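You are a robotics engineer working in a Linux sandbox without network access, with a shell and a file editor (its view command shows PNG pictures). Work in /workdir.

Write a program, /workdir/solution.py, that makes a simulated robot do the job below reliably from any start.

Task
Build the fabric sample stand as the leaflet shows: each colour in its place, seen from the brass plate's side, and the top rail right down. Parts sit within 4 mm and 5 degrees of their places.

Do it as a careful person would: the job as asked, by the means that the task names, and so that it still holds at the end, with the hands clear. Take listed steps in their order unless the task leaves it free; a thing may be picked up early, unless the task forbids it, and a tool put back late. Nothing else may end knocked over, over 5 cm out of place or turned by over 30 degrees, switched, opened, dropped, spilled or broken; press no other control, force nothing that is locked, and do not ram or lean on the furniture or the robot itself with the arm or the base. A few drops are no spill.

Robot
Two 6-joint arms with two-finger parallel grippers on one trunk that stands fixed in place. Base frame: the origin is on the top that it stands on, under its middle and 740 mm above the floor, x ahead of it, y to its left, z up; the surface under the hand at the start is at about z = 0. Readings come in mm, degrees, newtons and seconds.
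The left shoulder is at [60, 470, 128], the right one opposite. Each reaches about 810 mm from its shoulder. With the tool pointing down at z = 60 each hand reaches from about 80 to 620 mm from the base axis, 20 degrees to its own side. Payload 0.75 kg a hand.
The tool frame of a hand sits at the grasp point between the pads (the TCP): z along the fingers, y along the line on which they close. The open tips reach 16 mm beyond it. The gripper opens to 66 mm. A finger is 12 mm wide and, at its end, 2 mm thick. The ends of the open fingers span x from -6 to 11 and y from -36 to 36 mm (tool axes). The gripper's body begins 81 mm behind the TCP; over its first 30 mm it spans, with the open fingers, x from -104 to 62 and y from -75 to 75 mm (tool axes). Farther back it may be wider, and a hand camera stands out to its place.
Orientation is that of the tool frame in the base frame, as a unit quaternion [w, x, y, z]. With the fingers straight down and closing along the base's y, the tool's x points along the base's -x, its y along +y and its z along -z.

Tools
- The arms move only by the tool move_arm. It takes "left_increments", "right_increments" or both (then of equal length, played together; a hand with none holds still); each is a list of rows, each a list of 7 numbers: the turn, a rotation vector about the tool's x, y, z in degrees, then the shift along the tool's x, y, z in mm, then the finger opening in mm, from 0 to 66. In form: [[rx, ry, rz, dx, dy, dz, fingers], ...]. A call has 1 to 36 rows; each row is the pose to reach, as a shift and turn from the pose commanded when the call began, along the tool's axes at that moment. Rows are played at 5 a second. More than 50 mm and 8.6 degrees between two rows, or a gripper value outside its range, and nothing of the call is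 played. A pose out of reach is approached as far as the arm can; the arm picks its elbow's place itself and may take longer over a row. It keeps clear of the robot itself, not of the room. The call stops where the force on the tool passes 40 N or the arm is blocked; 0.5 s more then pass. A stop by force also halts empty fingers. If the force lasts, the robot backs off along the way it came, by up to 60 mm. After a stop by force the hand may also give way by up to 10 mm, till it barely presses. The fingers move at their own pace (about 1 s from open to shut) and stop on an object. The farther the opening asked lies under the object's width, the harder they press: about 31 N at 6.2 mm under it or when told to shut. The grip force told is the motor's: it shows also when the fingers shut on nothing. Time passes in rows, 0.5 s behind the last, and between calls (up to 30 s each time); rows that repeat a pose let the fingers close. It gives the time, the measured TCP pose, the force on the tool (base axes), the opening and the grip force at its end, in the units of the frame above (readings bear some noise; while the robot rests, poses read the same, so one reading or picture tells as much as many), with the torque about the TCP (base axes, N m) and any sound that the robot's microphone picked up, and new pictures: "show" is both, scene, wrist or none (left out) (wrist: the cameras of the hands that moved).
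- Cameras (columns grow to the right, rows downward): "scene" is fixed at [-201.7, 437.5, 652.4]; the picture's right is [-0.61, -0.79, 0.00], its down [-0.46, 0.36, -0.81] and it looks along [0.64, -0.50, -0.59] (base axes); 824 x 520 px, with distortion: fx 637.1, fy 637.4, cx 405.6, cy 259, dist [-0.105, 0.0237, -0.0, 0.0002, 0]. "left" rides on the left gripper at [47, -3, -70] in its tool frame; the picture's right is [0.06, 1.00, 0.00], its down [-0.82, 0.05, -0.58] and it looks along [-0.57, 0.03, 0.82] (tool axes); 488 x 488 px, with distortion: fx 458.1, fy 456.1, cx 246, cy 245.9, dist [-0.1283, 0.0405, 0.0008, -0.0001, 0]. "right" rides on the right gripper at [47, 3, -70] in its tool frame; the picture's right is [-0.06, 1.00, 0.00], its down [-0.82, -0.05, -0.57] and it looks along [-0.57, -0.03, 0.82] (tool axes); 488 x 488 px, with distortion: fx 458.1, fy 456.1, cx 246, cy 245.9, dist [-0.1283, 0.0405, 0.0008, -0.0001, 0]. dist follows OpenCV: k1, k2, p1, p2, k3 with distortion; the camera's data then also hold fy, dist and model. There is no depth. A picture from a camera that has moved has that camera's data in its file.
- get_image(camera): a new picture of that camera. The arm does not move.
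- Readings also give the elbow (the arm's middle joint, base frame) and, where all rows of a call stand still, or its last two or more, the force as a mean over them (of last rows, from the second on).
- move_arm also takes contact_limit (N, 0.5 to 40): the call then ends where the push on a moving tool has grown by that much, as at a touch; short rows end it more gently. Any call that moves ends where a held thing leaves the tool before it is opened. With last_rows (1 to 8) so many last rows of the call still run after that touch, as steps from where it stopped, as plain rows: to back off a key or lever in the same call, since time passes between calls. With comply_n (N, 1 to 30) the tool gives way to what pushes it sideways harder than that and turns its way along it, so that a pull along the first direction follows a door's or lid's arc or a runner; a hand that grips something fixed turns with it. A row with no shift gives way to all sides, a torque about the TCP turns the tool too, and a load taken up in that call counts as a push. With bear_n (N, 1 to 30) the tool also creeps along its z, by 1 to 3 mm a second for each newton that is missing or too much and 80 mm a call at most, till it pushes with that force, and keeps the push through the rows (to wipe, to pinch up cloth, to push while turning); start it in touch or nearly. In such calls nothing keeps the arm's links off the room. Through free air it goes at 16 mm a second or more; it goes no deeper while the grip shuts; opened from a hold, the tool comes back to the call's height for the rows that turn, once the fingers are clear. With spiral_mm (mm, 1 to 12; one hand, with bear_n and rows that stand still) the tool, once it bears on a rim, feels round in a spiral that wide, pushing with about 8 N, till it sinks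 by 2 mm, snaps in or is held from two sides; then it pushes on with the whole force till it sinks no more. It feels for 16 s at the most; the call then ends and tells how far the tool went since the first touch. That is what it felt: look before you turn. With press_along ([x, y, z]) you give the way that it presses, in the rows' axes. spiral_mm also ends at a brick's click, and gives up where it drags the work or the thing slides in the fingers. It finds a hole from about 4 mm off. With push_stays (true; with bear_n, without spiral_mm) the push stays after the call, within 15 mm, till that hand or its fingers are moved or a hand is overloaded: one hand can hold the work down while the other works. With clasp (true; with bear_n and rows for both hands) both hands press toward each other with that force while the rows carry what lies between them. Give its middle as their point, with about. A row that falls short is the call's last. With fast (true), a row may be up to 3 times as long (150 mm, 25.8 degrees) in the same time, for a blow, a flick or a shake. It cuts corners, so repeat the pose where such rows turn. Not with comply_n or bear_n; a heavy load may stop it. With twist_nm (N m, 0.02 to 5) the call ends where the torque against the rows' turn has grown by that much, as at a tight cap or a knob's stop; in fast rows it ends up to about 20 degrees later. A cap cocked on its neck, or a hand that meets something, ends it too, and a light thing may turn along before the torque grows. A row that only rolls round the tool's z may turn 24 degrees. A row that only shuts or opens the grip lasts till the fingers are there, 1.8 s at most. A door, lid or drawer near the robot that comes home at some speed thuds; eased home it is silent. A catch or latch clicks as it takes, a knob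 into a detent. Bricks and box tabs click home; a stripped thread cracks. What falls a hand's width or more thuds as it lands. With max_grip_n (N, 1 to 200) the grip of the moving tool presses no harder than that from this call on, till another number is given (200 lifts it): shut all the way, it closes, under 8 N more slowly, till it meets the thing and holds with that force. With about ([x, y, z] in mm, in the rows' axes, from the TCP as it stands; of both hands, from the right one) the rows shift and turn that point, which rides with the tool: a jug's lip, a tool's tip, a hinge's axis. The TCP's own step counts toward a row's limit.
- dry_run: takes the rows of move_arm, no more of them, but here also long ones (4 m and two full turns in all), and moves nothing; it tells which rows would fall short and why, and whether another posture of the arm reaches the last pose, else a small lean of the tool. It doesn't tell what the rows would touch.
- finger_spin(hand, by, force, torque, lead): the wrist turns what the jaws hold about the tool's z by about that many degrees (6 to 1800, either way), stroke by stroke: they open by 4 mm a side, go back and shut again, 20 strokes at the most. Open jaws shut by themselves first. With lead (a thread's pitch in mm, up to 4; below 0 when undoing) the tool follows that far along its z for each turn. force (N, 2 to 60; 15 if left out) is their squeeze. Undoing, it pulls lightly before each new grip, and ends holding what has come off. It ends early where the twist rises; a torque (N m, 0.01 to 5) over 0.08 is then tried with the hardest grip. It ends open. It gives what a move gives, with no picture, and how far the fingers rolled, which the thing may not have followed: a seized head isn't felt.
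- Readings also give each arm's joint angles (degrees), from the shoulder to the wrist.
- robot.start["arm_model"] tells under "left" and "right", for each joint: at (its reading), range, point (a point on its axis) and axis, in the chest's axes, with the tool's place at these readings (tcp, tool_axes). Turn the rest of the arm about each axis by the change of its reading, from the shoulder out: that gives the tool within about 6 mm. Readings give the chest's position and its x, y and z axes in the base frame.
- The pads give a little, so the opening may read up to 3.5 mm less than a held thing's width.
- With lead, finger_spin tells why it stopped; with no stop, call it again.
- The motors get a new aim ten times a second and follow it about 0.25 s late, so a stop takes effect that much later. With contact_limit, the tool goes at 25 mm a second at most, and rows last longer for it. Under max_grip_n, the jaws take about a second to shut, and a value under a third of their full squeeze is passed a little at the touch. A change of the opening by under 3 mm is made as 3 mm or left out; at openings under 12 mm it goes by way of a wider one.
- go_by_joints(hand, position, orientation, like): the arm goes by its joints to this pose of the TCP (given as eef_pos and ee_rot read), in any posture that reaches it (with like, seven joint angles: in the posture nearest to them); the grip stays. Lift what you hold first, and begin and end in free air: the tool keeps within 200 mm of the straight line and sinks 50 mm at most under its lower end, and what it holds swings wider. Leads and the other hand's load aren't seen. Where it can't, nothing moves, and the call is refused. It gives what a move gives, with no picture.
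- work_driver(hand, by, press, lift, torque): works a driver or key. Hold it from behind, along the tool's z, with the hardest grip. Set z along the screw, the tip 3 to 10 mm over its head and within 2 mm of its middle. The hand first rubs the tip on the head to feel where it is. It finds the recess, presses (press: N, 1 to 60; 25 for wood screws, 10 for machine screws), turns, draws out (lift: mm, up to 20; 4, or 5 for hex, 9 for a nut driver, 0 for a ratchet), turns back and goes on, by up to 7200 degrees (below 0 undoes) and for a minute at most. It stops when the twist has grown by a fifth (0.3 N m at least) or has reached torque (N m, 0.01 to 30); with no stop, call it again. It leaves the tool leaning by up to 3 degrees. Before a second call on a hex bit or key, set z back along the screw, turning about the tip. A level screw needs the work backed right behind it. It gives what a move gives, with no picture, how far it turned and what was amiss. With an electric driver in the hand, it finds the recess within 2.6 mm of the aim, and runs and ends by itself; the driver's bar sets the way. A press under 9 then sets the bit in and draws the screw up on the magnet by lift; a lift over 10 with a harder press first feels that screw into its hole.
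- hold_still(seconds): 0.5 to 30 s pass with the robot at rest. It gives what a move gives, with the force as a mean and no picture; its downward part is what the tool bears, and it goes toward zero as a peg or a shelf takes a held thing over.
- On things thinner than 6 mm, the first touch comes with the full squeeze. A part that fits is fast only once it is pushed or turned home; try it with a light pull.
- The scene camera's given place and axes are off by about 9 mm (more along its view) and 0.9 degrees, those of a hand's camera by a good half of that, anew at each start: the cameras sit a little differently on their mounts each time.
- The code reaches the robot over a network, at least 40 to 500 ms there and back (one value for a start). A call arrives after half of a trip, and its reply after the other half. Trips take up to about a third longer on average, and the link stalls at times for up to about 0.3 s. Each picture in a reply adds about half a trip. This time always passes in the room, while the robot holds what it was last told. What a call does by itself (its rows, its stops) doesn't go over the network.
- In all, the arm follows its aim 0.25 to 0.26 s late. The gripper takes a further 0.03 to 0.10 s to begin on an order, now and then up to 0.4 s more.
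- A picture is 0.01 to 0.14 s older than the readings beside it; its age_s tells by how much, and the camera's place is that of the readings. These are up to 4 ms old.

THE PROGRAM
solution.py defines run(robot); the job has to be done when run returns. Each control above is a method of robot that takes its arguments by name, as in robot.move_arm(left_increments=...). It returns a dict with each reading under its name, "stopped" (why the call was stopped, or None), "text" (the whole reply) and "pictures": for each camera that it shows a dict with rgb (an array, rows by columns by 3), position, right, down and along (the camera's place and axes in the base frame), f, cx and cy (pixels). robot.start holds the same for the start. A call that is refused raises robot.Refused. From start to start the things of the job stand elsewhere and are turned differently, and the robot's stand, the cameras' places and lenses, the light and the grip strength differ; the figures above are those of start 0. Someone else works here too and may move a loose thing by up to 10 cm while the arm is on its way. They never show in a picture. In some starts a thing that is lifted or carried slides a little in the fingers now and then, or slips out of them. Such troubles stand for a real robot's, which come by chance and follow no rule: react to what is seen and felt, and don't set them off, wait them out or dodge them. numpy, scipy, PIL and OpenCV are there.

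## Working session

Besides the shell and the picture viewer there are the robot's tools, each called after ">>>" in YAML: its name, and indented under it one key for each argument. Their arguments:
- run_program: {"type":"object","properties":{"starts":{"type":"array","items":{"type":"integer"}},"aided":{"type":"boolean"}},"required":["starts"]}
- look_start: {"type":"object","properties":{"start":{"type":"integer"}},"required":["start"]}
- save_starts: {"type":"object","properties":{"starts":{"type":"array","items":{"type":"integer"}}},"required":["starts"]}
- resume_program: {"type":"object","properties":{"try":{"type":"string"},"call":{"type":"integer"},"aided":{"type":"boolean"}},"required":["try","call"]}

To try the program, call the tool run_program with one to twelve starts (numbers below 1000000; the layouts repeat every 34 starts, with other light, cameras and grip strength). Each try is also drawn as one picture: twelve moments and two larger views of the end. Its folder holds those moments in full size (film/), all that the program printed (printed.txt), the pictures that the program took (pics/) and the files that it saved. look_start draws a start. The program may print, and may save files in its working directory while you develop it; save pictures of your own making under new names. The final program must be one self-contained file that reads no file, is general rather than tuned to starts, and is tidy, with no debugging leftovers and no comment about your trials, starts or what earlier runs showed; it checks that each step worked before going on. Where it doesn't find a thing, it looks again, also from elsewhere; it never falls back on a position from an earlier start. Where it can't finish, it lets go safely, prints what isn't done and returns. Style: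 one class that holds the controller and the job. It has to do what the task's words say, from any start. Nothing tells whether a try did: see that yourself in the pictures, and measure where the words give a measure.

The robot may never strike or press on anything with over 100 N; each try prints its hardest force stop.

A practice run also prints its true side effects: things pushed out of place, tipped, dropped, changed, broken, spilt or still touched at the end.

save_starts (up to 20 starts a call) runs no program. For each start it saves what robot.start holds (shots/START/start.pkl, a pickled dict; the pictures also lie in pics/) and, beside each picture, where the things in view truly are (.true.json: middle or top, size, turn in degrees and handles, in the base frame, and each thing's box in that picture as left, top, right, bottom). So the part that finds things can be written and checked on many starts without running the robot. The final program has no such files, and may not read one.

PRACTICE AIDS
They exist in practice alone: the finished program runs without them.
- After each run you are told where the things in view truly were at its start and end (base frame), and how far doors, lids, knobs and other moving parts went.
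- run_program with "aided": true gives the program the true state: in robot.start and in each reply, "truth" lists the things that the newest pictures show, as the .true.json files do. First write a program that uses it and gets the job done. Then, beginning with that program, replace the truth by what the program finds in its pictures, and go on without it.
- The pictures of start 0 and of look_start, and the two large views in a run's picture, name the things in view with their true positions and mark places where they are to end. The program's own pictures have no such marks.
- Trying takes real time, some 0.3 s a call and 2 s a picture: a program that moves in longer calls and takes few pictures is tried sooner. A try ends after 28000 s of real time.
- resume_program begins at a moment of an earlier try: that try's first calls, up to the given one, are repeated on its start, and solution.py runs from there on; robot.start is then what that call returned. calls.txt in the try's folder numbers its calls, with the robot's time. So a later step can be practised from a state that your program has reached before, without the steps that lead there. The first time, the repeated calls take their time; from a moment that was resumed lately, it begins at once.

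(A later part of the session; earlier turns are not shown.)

```bash
cd /workdir && ls src dev runs | head -100 && wc -l src/* && cat src/a_head.py src/b_model.py
```

```text
dev:
006_start0.png
006_start3.png
a.png
b.png
ba1.py
ba2.py
ba_3.pkl
bases.py
bias.py
c_vision_step.py
cal_006_start0.pkl
cal_006_start3.pkl
calib_ba.py
calib_fit.py
calib_run.py
core_cat.py
ed.py
edges.pkl
fake.py
harness.py
kin.py
layouts.py
leads.py
lib0.py
logsheet.py
m0.png
m12.png
m18.png
m24.png
m30.png
m6.png
mk.sh
mont.py
mont2.py
mot0.py
o1.txt
o2.txt
off.py
plot.py
rv.py
s1.py
s2.py
s3.py
s4.py
s5.py
s6.py
s7.py
s8.py
s8a.py
s9.py
sheet.py
show.py
slips.py
small.py
src_v1
src_v2
src_v3
sum.py
t1.py
t10.py
t11.py
t12.py
t13.py
t14.py
t15.py
t16.py
t17.py
t18.py
t19.py
t2.py
t20.py
t21.py
t22.py
t23.py
t24.py
t3.py
t4.py
t5.py
t6.py
t7.py
t8.py
t9.py
tl.py
top_a.png
top_b.png
vis0.py
vs.py

runs:
002_start1
004_start0
005_start0
005_start3
006_start0
006_start3
007_start0
008_start0
009_start3
010_start3
  305 src/a_head.py
  118 src/b_model.py
  230 src/c_vision.py
  193 src/d_motion.py
  124 src/e_survey.py
  194 src/f_handling.py
  134 src/g_job.py
 1298 total
"""Builds the fabric sample stand: five posts, two rows of tiles and the top rail.

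Lengths are in mm and angles in degrees; a pose is a 4 x 4 matrix. The program keeps a model
of the scene as a tree of poses (arms, hand cameras, parts). A Kalman filter fits the edges of
that model to the hand cameras' pictures, which locates the parts and calibrates the arms.
"""
import contextlib
import itertools
import math
from types import SimpleNamespace

import cv2
import numpy as np
from numpy.linalg import inv, norm
from scipy.linalg import block_diag
from scipy.optimize import linear_sum_assignment
from scipy.spatial import ConvexHull
from scipy.spatial.transform import Rotation

# The arms: shoulder place, link lengths, and the joint ranges that the program uses.
SIDE = {"left": 1, "right": -1}
OTHER = {"left": "right", "right": "left"}
SHOULDER = (60.0, 470.0, 128.0)
UPPER_ARM, FOREARM, HAND = (59.55, 300.0), 300.0, 199.7
REACH = 592.0
LOWEST = np.array([-170, -95, 15, -165, 8, -168])
HIGHEST = np.array([170, 65, 170, 165, 122, 168])

# How far each joint's command must lie from where the joint is to stop, coming from above or from below.
# The shoulder's lead also grows with the lever of the arm's weight.
LEADS = np.array([(-0.12, -0.6, -0.8, -0.15, -0.3, -0.15), (0.1, 0.25, 0.1, 0.2, 0.08, 0.15)])
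LEVER_LEADS = np.array([(0, -1.65, 0, 0, 0, 0), (0, -0.35, 0, 0, 0, 0)])
OPEN = 66.0

# The leaflet: the colours from left to right as seen from the brass plate, bottom row first.
ROWS = (("yellow", "teal", "red", "black"), ("blue", "white", "green", "pink"))
PITCH = 68.0
RACK_PITCH = 48.0
BASE_TOP = 34.0
SOCKET_FLOOR = 12.0
POST_HEIGHT = 146.0
TILE_SIDE = 57.0
RAIL_POCKET = 9.5

# The attempts to bring a part in: the two directions from which it is watched, and how far aside it is aimed.
ATTEMPTS = ((10, 58, 0, 0), (58, 10, 0, 0), (15, 50, -1.2, 0), (50, 0, 1.2, 0), (25, 65, 0, 1.2), (58, 10, 0, -1.2))

# Colours relative to the table's wood, as logarithms of red, green and blue.
TINT = {
    "base": (-0.33, -0.43, -0.39), "rail": (-0.33, -0.43, -0.39), "post": (0.15, 0.1, 0.05),
    "post rack": (0.07, 0.14, 0.29), "tile rack": (0.07, 0.14, 0.29),
    "yellow": (-0.02, -0.06, -0.68), "teal": (-0.9, -0.38, -0.16), "red": (-0.19, -0.71, -0.67),
    "black": (-0.82, -0.73, -0.52), "blue": (-0.8, -0.49, 0.11), "white": (0.13, 0.22, 0.4),
    "green": (-0.66, -0.35, -0.6), "pink": (-0.02, -0.23, -0.02),
}


def shift(x=0.0, y=0.0, z=0.0):
    pose = np.eye(4)
    pose[:3, 3] = x, y, z
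    return pose


def turn(axis, degrees):
    """The pose turned about axis 0, 1 or 2."""
    c, s = math.cos(math.radians(degrees)), math.sin(math.radians(degrees))
    i, j = (axis + 1) % 3, (axis + 2) % 3
    pose = np.eye(4)
    pose[i, i], pose[i, j], pose[j, i], pose[j, j] = c, -s, s, c
    return pose


def down(heading=0.0, lean=0.0):
    """The tool pointing down and leaning toward this heading, with its camera on the low side."""
    return turn(2, heading) @ turn(1, 180 - lean)


def frame(six):
    """The pose with this shift and rotation vector."""
    pose = shift(*six[:3])
    pose[:3, :3] = cv2.Rodrigues(np.radians(np.asarray(six[3:], float)))[0]
    return pose


def coords(pose):
    """The shift and rotation vector of a pose."""
    return np.r_[pose[:3, 3], Rotation.from_matrix(pose[:3, :3]).as_rotvec(degrees=True)]


def put(pose, points):
    return points @ pose[:3, :3].T + pose[:3, 3]


def unit(vectors):
    return vectors / np.maximum(norm(vectors, axis=-1, keepdims=True), 1e-9)


def slope(function, at, step=1e-3):
    value = function(at)
    return np.stack([(function(at + d) - value) / step for d in np.eye(len(at)) * step], -1)


def links(hand, q):
    """The frames of the six joints, the last of them at the grasp point."""
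    s = -SIDE[hand]
    waist = shift(*np.multiply(SHOULDER, (1, -s, 1))) @ turn(2, s * q[0])
    shoulder = waist @ turn(1, q[1])
    elbow = shoulder @ shift(UPPER_ARM[0], 0, UPPER_ARM[1]) @ turn(1, q[2])
    forearm = elbow @ shift(z=FOREARM) @ turn(2, s * q[3])
    wrist = forearm @ turn(1, q[4])
    return waist, shoulder, elbow, forearm, wrist, wrist @ shift(z=HAND) @ turn(2, s * q[5])


def forward(hand, q):
    return links(hand, q)[5]


def inverse(hand, pose, reach=REACH):
    """The joint angles for a tool pose, or None if it is out of range."""
    s = -SIDE[hand]
    wrist = pose[:3, 3] - HAND * pose[:3, 2] - np.multiply(SHOULDER, (1, -s, 1))
    far, upper = norm(wrist), math.hypot(*UPPER_ARM)
    if not 120 < far < reach:
        return None
    bend = math.degrees(math.atan2(*UPPER_ARM))
    heading = math.degrees(math.atan2(wrist[1], wrist[0]))
    q1 = math.degrees(math.atan2(math.hypot(*wrist[:2]), wrist[2])
                      - math.acos((upper ** 2 + far ** 2 - FOREARM ** 2) / (2 * upper * far))) - bend
    q2 = 180 + bend - math.degrees(math.acos((upper ** 2 + FOREARM ** 2 - far ** 2) / (2 * upper * FOREARM)))
    r = (turn(2, heading) @ turn(1, q1 + q2))[:3, :3].T @ pose[:3, :3]
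    q3, q5 = s * np.degrees(np.arctan2((r[1, 2], r[2, 1]), (r[0, 2], -r[2, 0])))
    q = np.array([s * heading, q1, q2, q3, math.degrees(math.acos(np.clip(r[2, 2], -1, 1))), q5])
    return q if (q > LOWEST).all() and (q < HIGHEST).all() else None


def slab(x, y, z):
    """The corners of a box; each argument is a range, a half width, or for z a single height."""
    spans = [v if np.ndim(v) else (-v, v) for v in (x, y)]
    return np.array(list(itertools.product(*spans, np.atleast_1d(z))), float)


def mirrored(corners, axis):
    return [corners, corners * np.where(np.arange(3) == axis, -1, 1)]


def solid(pieces, rounding=0.0, step=2.0):
    """A shape made of convex pieces: their planes, and samples along its outward edges."""
    planes, edges = [], []
    for corners in pieces:
        faces = np.unique(ConvexHull(corners).equations.round(5), axis=0)
        planes.append(faces)
        on = np.abs(corners @ faces[:, :3].T + faces[:, 3]) < 0.01
        for i, j in itertools.combinations(range(len(faces)), 2):
            ends = corners[on[:, i] & on[:, j]]
            if len(ends) > 1:
                along = unit(np.cross(faces[i, :3], faces[j, :3]))
                a, b = ends[np.argsort(ends @ along)[[0, -1]]]
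                count = max(1, round(norm(b - a) / step))
                edges += [(a + (b - a) * (k + 0.5) / count, along, faces[i, :3], faces[j, :3]) for k in range(count)]
    most = max(map(len, planes))
    planes = np.array([np.pad(p, ((0, most - len(p)), (0, 0)), "edge") for p in planes])
    points, along, one, two = np.swapaxes(edges, 0, 1)
    cos = (one * two).sum(1, keepdims=True)
    bare = np.ones(len(points), bool)
    for a, b in ((one, two), (two, one)):
        bare &= clearance(planes, points + 0.2 * a - 0.3 * unit(b - cos * a)) > 0
    planes[..., 3] -= rounding
    corners = np.vstack(pieces)
    skin = np.vstack([corners, (points + rounding * (one + two))[bare][::math.ceil(8 / step)]])
    low, high = corners.min(0) - rounding, corners.max(0) + rounding
    return SimpleNamespace(planes=planes, points=points[bare], along=along[bare], step=step, rounding=rounding,
                           faces=np.stack([one, two], 1)[bare], sharp=cos[bare, 0] < 0.5, skin=skin,
                           low=low, high=high, box=slab(*np.c_[low, high]))


def clearance(planes, points):
    """About how far each point lies outside a shape; below zero inside it."""
    return (planes[..., :3] @ points.T + planes[..., 3:]).max(1).min(0)


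def shadowed(planes, points, eye, slack):
    """Whether the shape, grown by slack, lies between each point and the eye."""
    near = planes[..., :3] @ points.T + planes[..., 3:] - slack
    drop = near - (planes[..., :3] @ eye + planes[..., 3] - slack)[..., None]
    cross = near / np.where(np.abs(drop) < 1e-9, 1e-9, drop)
    enter = np.where(drop > -1e-9, cross, 0).max(1).clip(0)
    leave = np.where(drop > -1e-9, 1, cross).min(1).clip(None, 1)
    return (enter < leave).any(0)


def camera_pose(picture):
    pose = shift(*picture["position"])
    pose[:3, :3] = Rotation.from_matrix(np.c_[picture["right"], picture["down"], picture["along"]]).as_matrix()
    return pose


def project(view, points):
    """The pixels of points that are given in the camera's frame."""
    k1, k2, p1, p2 = view.dist[:4]
    depth = np.maximum(points[..., 2], 1)
    x, y = points[..., 0] / depth, points[..., 1] / depth
    r = np.minimum(x * x + y * y, 1.5)
    gain = 1 + k1 * r + k2 * r * r
    return np.stack([x * gain + 2 * p1 * x * y + p2 * (r + 2 * x * x),
                     y * gain + 2 * p2 * x * y + p1 * (r + 2 * y * y)], -1) * view.focus + view.centre


def pick(image, pixels, *layer):
    """The image's values at these pixels; outside of it, those of its border."""
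    rows, columns = image.shape[len(layer):][:2]
    index = (pixels + 0.5).astype(int)
    return image[(*layer, index[..., 1].clip(0, rows - 1), index[..., 0].clip(0, columns - 1))]


def shades(logs):
    """Brightness and two weighted colour differences from logarithms of red, green and blue."""
    return np.asarray(logs, np.float32) @ np.float32([[1 / 3, 3, 0], [1 / 3, -3, 2], [1 / 3, 0, -2]])


def separation(movers, poses, fixed, far=40.0):
    """For each pose of some moving shapes, their least distance from fixed shapes."""
    least = np.full(len(poses), float(far))
    for shape, local in movers:
        places = poses @ local
        for other, pose in fixed:
            into = inv(pose) @ places
            centres = into[:, :3, :3] @ (shape.low + shape.high) / 2 + into[:, :3, 3]
            apart = norm(np.maximum(other.low - centres, centres - other.high).clip(0), axis=1)
            near = np.flatnonzero(apart < norm(shape.high - shape.low) / 2 + far)
            for probe, body, moves in ((shape, other, into[near]), (other, shape, inv(into[near]))):
                points = probe.skin @ moves[:, :3, :3].transpose(0, 2, 1) + moves[:, None, :3, 3]
                index = np.nonzero(((points > body.low - far) & (points < body.high + far)).all(-1))
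                np.minimum.at(least, near[index[0]], clearance(body.planes, points[index]))
    return least


def make_shapes():
    """The parts stand on z = 0 with their row along y; the hand's pieces are in tool axes."""
    walls = [-170, *np.add.outer(PITCH * np.arange(-2, 3), (-10.4, 10.4)).ravel(), 170]
    base = mirrored(slab((11.4, 50), 170, (0, BASE_TOP)), 0)
    base += [slab(11.4, span, (SOCKET_FLOOR, BASE_TOP)) for span in np.reshape(walls, (-1, 2))]
    base += [slab(11.4, 170, (0, SOCKET_FLOOR))]
    flange = np.vstack([slab((6.5, 11), 10, (21, POST_HEIGHT - 4)), slab((8.5, 10), 8.8, POST_HEIGHT)])
    web = np.vstack([slab(7, 5, (21, POST_HEIGHT - 6)), slab(7, 3, POST_HEIGHT)])
    foot = np.vstack([slab(11, 10, (2, 21)), slab(10, 9, 0)])
    finger = np.vstack([slab((-4, 6), (0, 2), 16), slab((-26, 26), (4, 25), -44), slab(21, (7, 27), -81)])
    palm = [slab((-27, 23), 75, (-102, -81)), slab((-38, 30), 32, (-230, -102)), slab((23, 60), 13, (-88, -64)),
            slab((-110, -27), 25, (-140, -90))]
    leaflet = np.vstack([slab((190, 390), (-300, 135), 0), slab((320, 390), (-300, 135), 270)])
    bystanders = np.vstack([slab((-100, 375), (540, 900), (0, 50)), slab((-100, 375), (640, 900), 160)])
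    return {
        "base": solid(base),
        "post": solid([*mirrored(flange, 0), web, foot]),
        "tile": solid([slab(3.2, TILE_SIDE / 2 - 2.8, (2.8, TILE_SIDE - 2.8))], rounding=2.8),
        "rail": solid([slab(17, 153, (0, 20))]),
        "post rack": solid([slab(30, 120, (0, 28))]),
        "tile rack": solid([slab(95, 39, (0, 20))]),
        "finger": solid([finger], step=5),
        "palm": solid(palm, step=10),
        "link": solid([slab(42, 42, (-30, FOREARM + 30))], step=25),
        "robot": solid([slab(55, 55, (0, 900)), *mirrored(slab((-40, 160), (370, 570), (0, 60)), 1)], step=40),
        "backdrop": solid([leaflet, bystanders, slab((375, 400), 900, (0, 900))], step=20),
        "table": solid([slab(1500, 1500, (-500, -2.5))], step=3000),
    }


def make_grips():
    """The ways to hold each kind of part: the tool's pose in its frame, its width there, and a cost."""
    def grip(tool, width, cost):
        return SimpleNamespace(tool=tool, width=width, cost=cost)

    post = [grip(shift(z=POST_HEIGHT - 18) @ down(heading, lean) @ shift(z=-back), 22 if heading % 180 else 20,
                 abs(lean - 20) / 150 + back / 20 + (0 if heading % 180 else 0.2))
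            for heading, lean, back in itertools.product((0, 90, 180, 270), (-45, 0, 15, 25, 35, 45, 60), (0, 8))
            if heading % 180 or abs(lean) > 30]
    post += [grip(shift(z=height) @ down(heading, lean) @ shift(z=-12), 22 if heading % 180 else 20, 1.5)
             for heading, lean, height in itertools.product((0, 90, 180, 270), (-90, 90), (45, 80, 115))]
    tile = [grip(shift(z=TILE_SIDE - 8) @ turn(2, heading) @ shift(x=-back) @ down(0, lean), 12, lean / 200 + back / 100)
            for heading, lean, back in itertools.product((90, 270), (0, 10, 20, 30, 40), (0, 6))]
    tile += [grip(shift(z=TILE_SIDE - 24) @ down(heading, lean) @ shift(z=-back), TILE_SIDE, 1)
             for heading, (lean, back) in itertools.product((0, 180), ((55, 12), (65, 12), (90, 13), (-90, 13)))]
    rail = [grip(shift(z=21) @ down(heading, lean), 34, lean / 100)
            for heading, lean in itertools.product((90, 270), (0, 10, 20, 30))]
    return {"post": post, "tile": tile, "rail": rail}


def make_rests(kind):
    """The poses in which a thing can come to rest on the table."""
    if kind == "post":
        return [np.eye(4)] + [turn(2, yaw) @ shift(-POST_HEIGHT / 2, 0, height) @ turn(1, 90) @ turn(2, roll)
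                              for yaw in (0, 180) for roll, height in ((0, 11), (90, 10))]
    return [np.eye(4)] + [shift(-TILE_SIDE / 2, 0, 6) @ turn(1, 90)] * (kind == "tile")


def make_seat(parent, local, rim=0.0, fall=0.0, cost=0.0):
    """A place for a part, which enters it at the height of the rim and may slide down the last of the fall."""
    return SimpleNamespace(parent=parent, local=local, rim=rim, fall=fall, cost=cost)


def both_ways(seat):
    return seat, make_seat(seat.parent, seat.local @ turn(2, 180), seat.rim, seat.fall, seat.cost + 0.6)


def backed_off(tool):
    return shift(z=15) @ tool @ shift(z=-45)


class StandBuilder:
    """The controller and the job."""

    def __init__(self, robot):
        self.robot = robot
        self.random = np.random.default_rng(0)
        self.shapes, self.grips = make_shapes(), make_grips()
        self.nodes, self.arms = {}, {}
        self.state, self.spread = np.zeros(0), np.zeros((0, 0))
        for hand in SIDE:
            picture = robot.start["pictures"][hand]
            lens = SimpleNamespace(eye=hand + " eye", dist=picture["dist"], size=np.array(picture["rgb"].shape[1::-1]),
                                   focus=np.array([picture["f"], picture["fy"]]),
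                                   centre=np.array([picture["cx"], picture["cy"]]))
            self.arms[hand] = SimpleNamespace(q=None, aim=None, gap=OPEN, opening=OPEN, lens=lens, synced=False,
                                              leads=LEADS.copy(), way=np.ones(6, int), grip=None)
            self.attach(hand + " arm", None, None, (1, 1, 1, 2.5, 2, 3.5))
            self.attach(hand + " posture", hand + " arm", np.eye(4), np.zeros(6))
            self.attach(hand, hand + " posture", np.eye(4), np.zeros(6))
        self.read(robot.start)
        for hand in SIDE:
            mount = inv(self.pose(hand)) @ camera_pose(robot.start["pictures"][hand])
            self.attach(hand + " eye", hand, mount, (5, 5, 7, 0.5, 0.5, 0.5))

    # ------------------------------------------------------------------ the model of the scene

    def attach(self, name, parent, local, sigma, kind=None):
        """Puts a thing into the model, or anew: at a pose in its parent's frame, this uncertain."""
        if name not in self.nodes:
            self.nodes[name] = SimpleNamespace(slot=slice(len(self.state), len(self.state) + 6), kind=kind,
                                               tint=shades(TINT.get(kind, (0, 0, 0))))
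            self.state, self.spread = np.r_[self.state, np.zeros(6)], block_diag(self.spread, np.zeros((6, 6)))
        node = self.nodes[name]
        node.parent, node.local = parent, local
        self.state[node.slot] = self.spread[node.slot] = self.spread[:, node.slot] = 0
        self.spread[node.slot, node.slot] = np.diag(np.square(sigma))

    def forget(self, name, kind=None):
        """Marks a thing as not found yet."""
        self.attach(name, None, shift(z=-999), np.zeros(6), kind)

    def loosen(self, name, sigma, axes=None):
        """Adds to the uncertainty of a thing's pose, along its own axes or those of the given pose."""
        offset = np.eye(4) if axes is None else inv(axes) @ self.pose(name)
        rates = slope(lambda six: coords(inv(offset) @ frame(six) @ offset), np.zeros(6)) * sigma
        slot = self.nodes[name].slot
        self.spread[slot, slot] += rates @ rates.T

    def pose(self, name):
        """The estimated pose of a thing in the base frame."""
        if name is None:
            return np.eye(4)
        node = self.nodes[name]
        if node.local is None:
            hand = name.split()[0]
            return forward(hand, self.joints(hand))
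        return self.pose(node.parent) @ node.local @ frame(self.state[node.slot])

    def twists(self, name):
        """How each entry of the state moves a thing: velocity at the origin, and spin."""
        if name is None:
            return np.zeros((6, len(self.state)))
        node = self.nodes[name]
        result = self.twists(node.parent)
        if node.local is None:
            hand = name.split()[0]
            joints = np.array(links(hand, self.joints(hand)))
            axes = np.where(np.array([1, 0, 0, 1, 0, 1])[:, None], -SIDE[hand] * joints[:, :3, 2], joints[:, :3, 1])
            spins = np.radians(axes)
            result[:, node.slot] = np.c_[np.cross(joints[:, :3, 3], spins), spins].T
        else:
            pose = self.pose(name)
            axes, spins = pose[:3, :3].T, np.radians(pose[:3, :3].T)
            result[:, node.slot] = np.block([[axes, 0 * axes], [np.cross(pose[:3, 3], spins), spins]]).T
        return result

    def joints(self, hand):
        """The estimated true joint angles."""
        return self.arms[hand].q + self.state[self.nodes[hand + " arm"].slot]

    def hand_bodies(self, pose, opening):
        finger = self.shapes["finger"]
        sides = [np.diag([1, side, 1, 1]) @ shift(y=opening / 2) for side in (1, -1)]
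        return [(self.shapes["palm"], pose)] + [(finger, pose @ side) for side in sides]

    def parts(self):
        return [name for name, node in self.nodes.items() if node.kind]

    def shape(self, name):
        return self.shapes[self.nodes[name].kind]

    def read(self, reply):
        """Takes in a reply. The readings of the tool and its camera sharpen the joint angles."""
        for hand, arm in self.arms.items():
            tool = shift(*reply[hand + "_eef_pos"])
            tool[:3, :3] = Rotation.from_quat(np.roll(reply[hand + "_ee_rot"], -1)).as_matrix()
            weights = np.array([0.4, 0.4, 0.4, 1, 1, 1])
            if hand in reply.get("pictures", {}) and hand + " eye" in self.nodes:
                tool = camera_pose(reply["pictures"][hand]) @ inv(self.nodes[hand + " eye"].local)
                weights = np.array([0.4, 0.4, 0.4, 4, 4, 4])

            def misfit(q):
                return coords(inv(tool) @ forward(hand, q)) * weights

            q = np.delete(reply[hand + "_joint angles"], 2)
            rates = slope(misfit, q)
            arm.q = q - np.linalg.solve(rates.T @ rates + np.eye(6), rates.T @ misfit(q))
            arm.opening = reply[hand + "_opening"]
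            self.attach(hand, hand + " posture", np.eye(4), (0.15, 0.15, 0.15, 0.04, 0.04, 0.04))
        for hand, arm in self.arms.items():
            if arm.grip and arm.opening < arm.grip.width - 6:
                name = self.load(hand)
                self.attach(name, None, self.pose(name), np.zeros(6))
                arm.grip, arm.synced, self.arms[OTHER[hand]].synced = None, False, False
                raise InterruptedError(f"the {self.nodes[name].kind} slipped out of the fingers")
        return reply
```

```bash
cd /workdir && cat src/c_vision.py
```

```text
    # ------------------------------------------------------------------ seeing

    def view(self, hand):
        """A new picture of a hand's camera, with its edges sorted by direction."""
        still = {hand + "_increments": [[0, 0, 0, 0, 0, 0, self.arms[hand].gap]]}
        picture = self.read(self.robot.move_arm(**still, show="wrist"))["pictures"][hand]
        light = cv2.GaussianBlur(picture["rgb"].astype(np.float32), (0, 0), 0.6) + 25
        image = shades(np.log(light))
        soft = cv2.GaussianBlur(image, (0, 0), 1.0)
        dx, dy = cv2.Sobel(soft, -1, 1, 0) / 8, cv2.Sobel(soft, -1, 0, 1) / 8
        tensor = (dx * dx - dy * dy).sum(-1) + 2j * (dx * dy).sum(-1)
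        gradient = np.sqrt(tensor) * 4000
        edges = cv2.Canny(np.int16(gradient.real), np.int16(gradient.imag), 45, 90, L2gradient=True) > 0
        gaps = [cv2.distanceTransform(np.uint8(~edges | (np.cos(np.angle(tensor) - k * np.pi / 4) < 0.75)),
                                      cv2.DIST_L2, 3) for k in range(8)]
        return SimpleNamespace(**vars(self.arms[hand].lens), light=light, gaps=np.array(gaps),
                               colours=cv2.GaussianBlur(image, (0, 0), 1.5))

    def visible(self, view, points, margin=4):
        """Which points lie in the picture with nothing of the model in front of them."""
        eye = self.pose(view.eye)
        inside = put(inv(eye), points)
        pixels = project(view, inside)
        clear = (inside[:, 2] > 30) & (pixels > margin).all(1) & (pixels < view.size - 1 - margin).all(1)
        bodies = [(self.shape(name), self.pose(name), -0.4) for name in self.parts()]
        for hand, arm in self.arms.items():
            palm, *fingers = self.hand_bodies(self.pose(hand), arm.opening)
            bodies += [(*body, 1.5) for body in fingers + [palm] * (view.eye != hand + " eye")]
        for shape, pose, slack in bodies:
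            back = inv(pose)
            clear[clear] = ~shadowed(shape.planes, put(back, points[clear]), put(back, eye[:3, 3]),
                                     slack - shape.rounding / 2)
        return clear

    def outline(self, view, names):
        """Samples on the visible edges of these things, some pixels apart."""
        eye, rows = self.pose(view.eye), []
        for owner, name in enumerate(names):
            shape, pose = self.shape(name), self.pose(name)
            sight = put(inv(pose), eye[:3, 3]) - shape.points
            facing = np.einsum("nfk,nk->nf", shape.faces, unit(sight))
            rim = (facing.max(1) > 0) & (facing.min(1) <= 0)
            crease = (facing.min(1) > 0.25) & shape.sharp & (shape.rounding == 0)
            across = np.cross(shape.along, unit(sight))
            spacing = shape.step * norm(across, axis=1) * view.focus[0] / norm(sight, axis=1)
            across = unit(across) * np.sign((across * shape.faces.sum(1)).sum(1, keepdims=True))
            keep = (rim | crease) & (np.diff(np.floor(np.cumsum(spacing) / 7), prepend=0) > 0)
            points = shape.points + shape.rounding * across
            rows.append(np.c_[points, shape.along, put(pose, points), rim, np.full(len(rim), owner)][keep])
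        rows = np.vstack(rows)
        rows = rows[self.visible(view, rows[:, 6:9])]
        return SimpleNamespace(names=names, local=rows[:, :3], along=rows[:, 3:6], rim=rows[:, 9] > 0,
                               owner=rows[:, 10].astype(int))

    def linearise(self, view, samples):
        """The samples' pixels and normals, and how the state moves them along those normals."""
        back = inv(self.pose(view.eye))
        poses = np.array([self.pose(name) for name in samples.names])[samples.owner]
        points = np.einsum("nij,nj->ni", poses[:, :3, :3], samples.local) + poses[:, :3, 3]
        pixels = project(view, put(back, points))
        flow = np.stack([project(view, put(back, points + d)) - pixels for d in np.eye(3) * 0.01], -1) / 0.01
        normals = unit(np.einsum("nij,njk,nk->ni", flow, poses[:, :3, :3], samples.along))[:, ::-1] * (1, -1)
        push = np.einsum("ni,nij->nj", normals, flow)
        wrench = np.c_[push, np.cross(points, push)]
        rates, own = np.zeros((len(points), len(self.state))), self.twists(view.eye)
        for owner, name in enumerate(samples.names):
            rates[samples.owner == owner] = wrench[samples.owner == owner] @ (self.twists(name) - own)
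        return points, pixels, normals, rates

    def guesses(self, view, samples):
        """Different states that bring the model near to the picture's edges, by random searches in its uncertainty."""
        points, _, normals, rates = self.linearise(view, samples)
        doubt = math.sqrt(np.percentile(((rates @ self.spread) * rates).sum(1), 80))
        if doubt < 2.5:
            yield self.state
            return
        moves = self.twists(samples.names[0]) - self.twists(view.eye)
        values, vectors = np.linalg.eigh(moves @ self.spread @ moves.T)
        roots = np.sqrt(np.maximum(values, 1e-12))
        prior, modes, changes = self.state, (vectors * roots).T, self.spread @ moves.T @ (vectors / roots)
        some = slice(None, None, len(points) // 150 + 1)
        back = inv(self.pose(view.eye))
        flows = (modes[:, None, :3] + np.cross(modes[:, None, 3:], points[some])) @ back[:3, :3].T
        points, normals, taken = put(back, points[some]), normals[some], []
        layers = np.round(np.arctan2(normals[:, 1], normals[:, 0]) * 8 / np.pi).astype(int) % 8
        for _ in range(3):
            tries = self.random.normal(0, 1.2, (4000, 6))
            for cap in np.geomspace(np.clip(doubt / 2, 4, 12), 2.5, 6):
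                pixels = project(view, points + np.tensordot(tries, flows, 1))
                cost = np.minimum(pick(view.gaps, pixels, layers) / cap, 1).mean(1) + 0.004 * (tries ** 2).sum(1)
                cost += sum((((pixels - earlier) * normals).sum(-1) ** 2).mean(1) < 5 for earlier in taken)
                best = tries[np.argsort(cost)[:40]]
                a, b, c = best[self.random.integers(40, size=(3, 800))]
                tries = np.vstack([best, a + (b - c) * self.random.uniform(0.1, 0.6, (800, 1))])
            taken.append(pixels[cost.argmin()])
            yield prior + changes @ best[0]

    def edges_near(self, view, pixels, normals, reach):
        """The sharp edge nearest to each sample along its normal: its pixel, and whether there is one."""
        steps = np.arange(-reach - 4, reach + 4.1, 0.5)
        lines = pixels[:, None] + steps[:, None] * normals[:, None]
        sideways = normals[:, None, ::-1] * (1, -1)
        profile = np.mean([cv2.remap(view.light, np.float32(lines + k * sideways), None, cv2.INTER_LINEAR,
                                     borderMode=cv2.BORDER_REPLICATE) for k in (-3, -1.5, 0, 1.5, 3)], 0)
        profile = shades(profile / profile.mean(1, keepdims=True))
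        narrow, wide = profile[:, 8:-4] - profile[:, 4:-8], profile[:, 12:] - profile[:, :-12]
        strength = ((narrow - wide / 3) * unit(narrow)).sum(-1)
        before, here, after = strength[:, :-2], strength[:, 1:-1], strength[:, 2:]
        offsets = steps[7:-7] + 0.25 * (before - after) / np.minimum(before - 2 * here + after, -1e-6)
        merit = np.where((here > before) & (here >= after) & (here > 0.018),
                         np.sqrt(here.clip(0)) * np.exp(-(steps[7:-7] / reach) ** 2), 0)
        choice = np.arange(len(pixels)), merit.argmax(1)
        found = merit[choice] > 0
        return pixels + (offsets[choice] * found)[:, None] * normals, found

    def refine(self, view, samples, prior):
        """Moves the state onto the nearest edges. Returns its new uncertainty, and which samples lie on an edge."""
        for reach in (6, 4, 3, 2):
            points, pixels, normals, rates = self.linearise(view, samples)
            targets, found = self.edges_near(view, pixels, normals, reach)
            noise = np.hypot(1, 0.25 * view.focus[0] / norm(points - self.pose(view.eye)[:3, 3], axis=1))
            noise[points[:, 2] < 1.5] *= 4
            start, gaps, rates = self.state, ((targets - pixels) * normals).sum(1) / noise, rates / noise[:, None]
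            for _ in range(3):
                misses = gaps - rates @ (self.state - start)
                weighted = rates.T * (found / (1 + (2.5 * misses / reach) ** 2) ** 2)
                gain = np.linalg.solve(np.eye(len(prior)) + self.spread @ weighted @ rates, self.spread)
                self.state = prior + gain @ (weighted @ (gaps + rates @ (start - prior)))
        return (gain + gain.T) / 2, found & (np.abs(gaps - rates @ (self.state - start)) < 0.9)

    def fit(self, view, names, least=0.5):
        """Updates the model from a picture of these things; tells for each the share of its outline found.

        The update is dropped if less than the least share of all their outlines is found.
        """
        prior, samples = self.state, self.outline(view, names)
        best = prior, self.spread, dict.fromkeys(names, 0.0)
        for guess in self.guesses(view, samples) if len(samples.owner) >= 12 else ():
            self.state = guess
            samples = self.outline(view, names)
            if samples.rim.sum() < 8:
                continue
            spread, good = self.refine(view, samples, prior)
            if good[samples.rim].mean() > least:
                least = good[samples.rim].mean() + 0.04
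                rims = [samples.rim & (samples.owner == owner) for owner in range(len(names))]
                best = self.state, spread, {name: good[rim].sum() / max(rim.sum(), 8) for name, rim in zip(names, rims)}
            if least > 0.94:
                break
        self.state, self.spread, shares = best
        return shares

    def agreement(self, view, name, turned):
        """How well the picture shows a thing's edges, if it were turned in this way."""
        node = self.nodes[name]
        kept = node.local
        node.local = kept @ frame(self.state[node.slot]) @ turned @ inv(frame(self.state[node.slot]))
        _, pixels, normals, _ = self.linearise(view, self.outline(view, [name]))
        node.local = kept
        targets, found = self.edges_near(view, pixels, normals, 2)
        return np.where(found & (norm(targets - pixels, axis=1) < 1.2), 1, -1).sum()

    def tint(self, view, name):
        """The colour of a thing's top, relative to the table around it."""
        shape, pose = self.shape(name), self.pose(name)
        top = put(pose, self.random.uniform(np.r_[shape.low[:2] + 3, shape.high[2]], shape.high - (3, 3, 0), (200, 3)))
        table = (pose[:3, 3] + self.random.uniform(-150, 150, (400, 3))) * (1, 1, 0)
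        medians = []
        for points in (top, table):
            seen = self.visible(view, points)
            points = put(inv(self.pose(view.eye)), points[seen] if seen.any() else points)
            medians.append(np.median(pick(view.colours, project(view, points)), 0))
        return medians[0] - medians[1]

    def relief(self, points):
        """The heights of the base and the racks at these points of the table."""
        heights = np.zeros(len(points))
        for name in self.parts():
            if self.nodes[name].parent is None and self.pose(name)[2, 3] > -9:
                high = self.shape(name).high
                heights[(np.abs(put(inv(self.pose(name)), points)[:, :2]) < high[:2]).all(1)] = high[2]
        return heights

    def likeness(self, view, name, table):
        """How well each pixel has a thing's colour, leaving out known things of that colour."""
        back, tint = inv(self.pose(view.eye)), self.nodes[name].tint
        wood = np.median(pick(view.colours, project(view, put(back, table))), 0)
        likeness = np.exp(-(((view.colours - wood - tint) / (0.25 + 0.4 * norm(tint)) * (0.6, 1, 1)) ** 2).sum(-1))
        for other in self.parts():
            corners = put(back @ self.pose(other), self.shape(other).box)
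            if norm(self.nodes[other].tint - tint) < 0.1 and self.pose(other)[2, 3] > -9 and corners[:, 2].min() > 30:
                cv2.fillConvexPoly(likeness, cv2.convexHull(np.int32(project(view, corners))), 0)
        return likeness

    def sweep(self, view, name, rest, around, yaws):
        """The likeliest poses of a thing that rests in this way, by the edges and the colours along its top's rim."""
        eye, corners = np.float32(self.pose(view.eye)), put(rest, self.shape(name).box)
        low, high = corners.min(0), corners.max(0)
        counts = np.clip((high - low)[1::-1] / 18, 4, 9).astype(int)
        rim, out = [], []
        for axis, side in itertools.product((0, 1), (0, 1)):
            for share in (np.arange(counts[axis]) + 0.5) / counts[axis]:
                rim.append(np.r_[low[:2] + (high - low)[:2] * np.roll((side, share), axis), high[2]])
                out.append(np.eye(3)[axis] * (2 * side - 1))
        grid = np.mgrid[-200:201:4, -200:201:4, 0:1].reshape(3, -1).T + np.r_[around[:2], 0.0]
        table = grid[self.visible(view, grid)]
        likeness = self.likeness(view, name, table if len(table) else grid)
        plain = 1 - 0.7 * np.median(likeness)
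        grid[:, 2] = self.relief(grid) * (rest[2, 2] < 0.5)
        grid = grid[self.visible(view, grid, -60)]
        grid = grid[clearance(self.shapes["backdrop"].planes, put(inv(self.pose("base")), grid + (0, 0, 2))) > 25]
        found = []
        for yaw in yaws:
            spin = np.float32(turn(2, yaw))
            points, normals = np.float32(grid[:, None] + put(spin, np.array(rim))), put(spin, np.float32(out))
            beside = points + 5 * normals
            beside[..., 2] -= high[2] * (((eye[:3, 3] - points) * normals).sum(-1) > 0)
            pixels, inner, outer, ahead = (project(view, put(inv(eye), place)) for place in (
                points, points - 4.5 * normals, beside, points + np.cross(normals, np.float32([0, 0, 1]))))
            layers = np.round(np.arctan2(*(pixels - ahead).T * [[[1]], [[-1]]]).T * 8 / np.pi).astype(int) % 8
            contrast = pick(likeness, inner) * ((1 - 0.7 * pick(likeness, outer)) / plain).clip(0, 1)
            near = (1 - pick(view.gaps, pixels, layers) / 7).clip(0.25) * contrast
            score = (near * ((pixels > 0) & (pixels < view.size)).all(-1)).mean(1)
            found += [(score[i], shift(*grid[i]) @ turn(2, yaw) @ rest) for i in np.argsort(-score)[:3]]
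        best = []
        for score, pose in sorted(found, key=lambda entry: -entry[0]):
            if all(np.abs(coords(inv(pose) @ other)).max() > 14 for _, other in best):
                best.append((score, pose))
        return best[:4]
```

```bash
cd /workdir && cat src/d_motion.py
```

```text
    # ------------------------------------------------------------------ moving

    def load(self, hand):
        """The name of the part in this hand, or None."""
        return next((name for name in self.parts() if self.nodes[name].parent == hand), None)

    def kit(self, skip):
        return [(self.shape(name), self.pose(name)) for name in self.parts() if name != skip]

    def things(self, skip):
        """The shapes of all that stands on the table, but for one part."""
        return self.kit(skip) + [(self.shapes["robot"], np.eye(4)), (self.shapes["backdrop"], self.pose("base"))]

    def scenery(self, skip):
        return self.things(skip) + [(self.shapes["table"], np.eye(4))]

    def arm_bodies(self, hand):
        forearm = self.shapes["link"], links(hand, self.joints(hand))[2]
        return [forearm, *self.hand_bodies(self.pose(hand), self.arms[hand].opening)]

    def obstacles(self, hand):
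        return self.scenery(self.load(hand)) + self.arm_bodies(OTHER[hand])

    def room(self, hand, path, fixed):
        """The free space around the hand, its load and its forearm along a path of joint angles."""
        movers = self.hand_bodies(np.eye(4), max(self.arms[hand].gap, self.arms[hand].opening))
        load = self.load(hand)
        if load:
            movers.append((self.shape(load), inv(self.pose(hand)) @ self.pose(load)))
        frames = np.array([links(hand, q) for q in path])
        return np.minimum(separation(movers, frames[:, 5], fixed),
                          separation([(self.shapes["link"], np.eye(4))], frames[:, 2], fixed))

    def leads(self, hand, q, resting=False):
        """How far the command must lie from these joint angles, for the ways that the joints now turn."""
        arm = self.arms[hand]
        lever = math.sin(math.radians(q[1] + 11)) + 0.6 * math.sin(math.radians(q[1] + q[2]))
        leads = arm.leads + lever * LEVER_LEADS
        return np.where(resting, leads.mean(0), leads[arm.way, np.arange(6)])

    def sync(self, hand):
        """Ties the command to a known pose; rows are only ever relative to the last command."""
        arm = self.arms[hand]
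        aim = forward(hand, arm.q + self.leads(hand, arm.q))
        arm.aim = aim
        with contextlib.suppress(self.robot.Refused):
            self.read(self.robot.go_by_joints(
                hand=hand, position=aim[:3, 3].tolist(), like=np.insert(arm.q, 2, 0).tolist(),
                orientation=np.roll(Rotation.from_matrix(aim[:3, :3]).as_quat(), 1).tolist()))
            arm.synced = True

    def follow(self, hand, path, learn=True, **options):
        """Runs through these true joint angles, leading each joint by its friction. False if stopped."""
        arm, each = self.arms[hand], np.arange(6)
        if not arm.synced:
            self.sync(hand)
        before = arm.q
        path = np.array([*path, path[-1]]) - (self.joints(hand) - before)
        moved = np.abs(path - before) > 0.04
        resting = ~moved.any(0)
        arm.way = np.where(resting, arm.way, path[moved.argmax(0), each] > before)
        turned, aims, longest = before.copy(), [arm.aim], 8
        for q in [before, *path]:
            moved = np.abs(q - turned) > 0.04
            arm.way[moved], turned[moved] = (q > turned)[moved], q[moved]
            start, step = aims[-1], coords(inv(aims[-1]) @ forward(hand, q + self.leads(hand, q, resting)))
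            count, longest = int(max(norm(step[:3]) / longest, norm(step[3:]) / 8.3)) + 1, 48
            aims += [start @ frame(step * (k + 1) / count) for k in range(count)]
        for first in range(1, len(aims), 36):
            batch = aims[first:first + 36]
            rows = [[*np.roll(coords(inv(arm.aim) @ aim), 3).tolist(), arm.gap] for aim in batch]
            reply = self.read(self.robot.move_arm(**{hand + "_increments": rows}, **options))
            arm.aim = batch[-1]
            if reply["stopped"] or "reach" in reply["text"]:
                arm.synced = False
                return False
        if learn and arm.synced:
            miss = (q - arm.q).clip(-0.8, 0.8) * ~resting
            miss *= (np.abs(arm.q - before) > 0.1) | (miss * (2 * arm.way - 1) > 0)
            arm.leads[arm.way, each] += miss * (0.4, 0.5, 0.4, 0.4, 0.4, 0.4)
            arm.leads[1 - arm.way, each] += miss * (0.3, 0.0, 0.1, 0.35, 0.3, 0.3)
            arm.leads = LEADS + (arm.leads - LEADS).clip(-1, 1)
        return True

    def straight(self, hand, start, goal, step=8.0):
        """The joint angles along a straight line that slows toward its end, or None if out of range."""
        move = coords(inv(start) @ goal)
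        count = int(max(norm(move[:3]) / step, norm(move[3:]) / 4)) + 1
        shares = 1 - np.linspace(1, 0, count + 1)[1:] ** 1.4
        path = [inverse(hand, start @ frame(move * share), REACH + 8) for share in shares]
        return None if any(q is None for q in path) else path

    def slide(self, hand, goal, step=8.0, **options):
        start = self.pose(hand + " arm")
        path = self.straight(hand, start, goal @ inv(self.pose(hand)) @ start, step)
        return path is not None and self.follow(hand, path, **options)

    def arc(self, hand, points):
        """How far these points move for each degree by which the shoulder alone lowers the arm."""
        shoulder = links(hand, self.joints(hand))[1]
        return np.cross(np.radians(shoulder[:3, 1]), points - shoulder[:3, 3])

    def dip(self, hand, point, drop):
        """Lowers a point that the hand carries by the shoulder alone, so that no lag can lead it astray."""
        change = np.eye(6)[1] * drop / -self.arc(hand, point)[2]
        shares = np.linspace(0, 1, int(abs(drop) / 2) + 2)[1:]
        return self.follow(hand, self.joints(hand) + np.outer(shares, change), learn=False)

    def trim(self, hand, goal, tips, within, above=0.0, tries=6):
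        """Corrects the pose till a dip from this far above would bring these points of the tool to their goals.

        Tells whether it was right already.
        """
        def misfit(q):
            pose = forward(hand, q + np.eye(6)[1] * above / -arcs[:, 2].mean()) @ settled
            misses = put(pose, tips) - put(goal, tips)
            misses[:, :2] -= misses[:, 2:] * arcs[:, :2] / arcs[:, 2:]
            return np.r_[(misses / (within, within, 2.5)).ravel(), coords(pose @ inv(goal))[3:]]

        settled, arcs = inv(self.pose(hand + " arm")) @ self.pose(hand), self.arc(hand, put(goal, tips))
        for attempt in range(tries):
            q = self.joints(hand)
            if np.abs(misfit(q)).max() < 1:
                return attempt == 0
            rates = slope(misfit, q)
            costs = np.diag(1 / np.square([1, 0.4, 0.3, 1, 1, 1]))
            if not self.follow(hand, [q - np.linalg.solve(rates.T @ rates + costs, rates.T @ misfit(q))]):
                break
        return False

    def route(self, hand, goal):
        """A free path of joint angles to the goal, if need be by way of raised postures, or None."""
        start, fixed = self.joints(hand), self.obstacles(hand)
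        ends = self.room(hand, [start, goal], fixed)
        for attempt in range(120):
            vias = []
            if attempt:
                lift = np.array([0, -1, -0.3, 0, 0.6, 0]) * self.random.uniform(4, 12 + attempt / 2, (2, 1))
                shares = np.sort(self.random.uniform(-0.3, 1.3, (2, 1)).clip(0, 1), 0)
                vias = start + (goal - start) * shares + lift + self.random.normal(0, attempt / 8, (2, 6))
                vias = vias.clip(LOWEST + 2, HIGHEST - 2)
            path = [start]
            for a, b in itertools.pairwise([start, *vias, goal]):
                count = int(norm((b - a) * (2, 2, 1.5, 1, 1, 1)) / 6) + 1
                path += list(np.linspace(a, b, count + 1)[1:])
            path = np.array(path)
            run = np.r_[0, np.cumsum(norm(np.diff(path, axis=0) * (2, 2, 1.5, 1, 1, 1), axis=1))]
            needed = np.minimum(ends[0] - 2 + 0.5 * run, ends[1] - 2 + 0.5 * (run[-1] - run)).clip(None, 25)
            if (self.room(hand, path, fixed) >= needed).all():
                shares = np.linspace(0, 1, int(run[-1] / 6) + 3)[1:]
                eased = run[-1] * (0.3 * shares + 0.7 * shares ** 2 * (3 - 2 * shares))
                return np.stack([np.interp(eased, run, column) for column in path.T], 1)
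        return None

    def travel(self, hand, goal):
        """Goes to these joint angles through free air."""
        path = self.route(hand, goal)
        self.attach(hand + " posture", hand + " arm", np.eye(4), (0.4, 0.4, 0.4, 0.1, 0.1, 0.1))
        return path is not None and self.follow(hand, path)

    def fingers(self, hand, gap):
        self.arms[hand].gap = float(min(gap, OPEN))
        self.read(self.robot.move_arm(**{hand + "_increments": [[0, 0, 0, 0, 0, 0, self.arms[hand].gap]] * 2}))

    def vantage(self, hand, points, distance, heading, dip, roll=0.0, floor=0.0):
        """Joint angles from which the hand's camera sees these points, about this far and this way."""
        arm, fixed = self.arms[hand], self.obstacles(hand)
        mount = inv(self.pose(hand)) @ self.pose(hand + " eye")
        now, offsets = arm.q, self.joints(hand) - arm.q
        changes = self.random.normal(0, 1, (400, 6)) * np.linspace(0, 2.5, 400)[:, None]
        best, least, judged = None, np.inf, 0
        for change in changes[np.argsort(norm(changes, axis=1))]:
            far, yaw, pitch, spin, *aside = (distance, heading, dip, roll, 0, 8) + change * (30, 15, 7, 25, 4, 4)
            eye = (shift(*np.mean(points, 0)) @ turn(2, yaw) @ turn(1, 90 + pitch) @ shift(z=-far)
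                   @ turn(2, 90 + spin) @ turn(1, aside[0]) @ turn(0, -aside[1]))
            tool = eye @ inv(mount)
            q = inverse(hand, tool, REACH - 10)
            if q is None or tool[2, 3] < floor or self.room(hand, [q], fixed)[0] < 30:
                continue
            arm.q = q - offsets
            cost = 1 - self.visible(arm.lens, points, 15).mean() + 0.03 * norm(change)
            arm.q, judged = now, judged + 1
            if cost < least:
                best, least = q, cost
            if least <= 0.03 * norm(change) + 1e-6 or judged > 40:
                break
        return best

    def look(self, hand, points, distance, heading, dip, roll=0.0, floor=0.0):
        """Takes the hand to a vantage on these points and returns its view, or None."""
        q = self.vantage(hand, points, distance, heading, dip, roll, floor)
        return self.view(hand) if q is not None and self.travel(hand, q) else None
```

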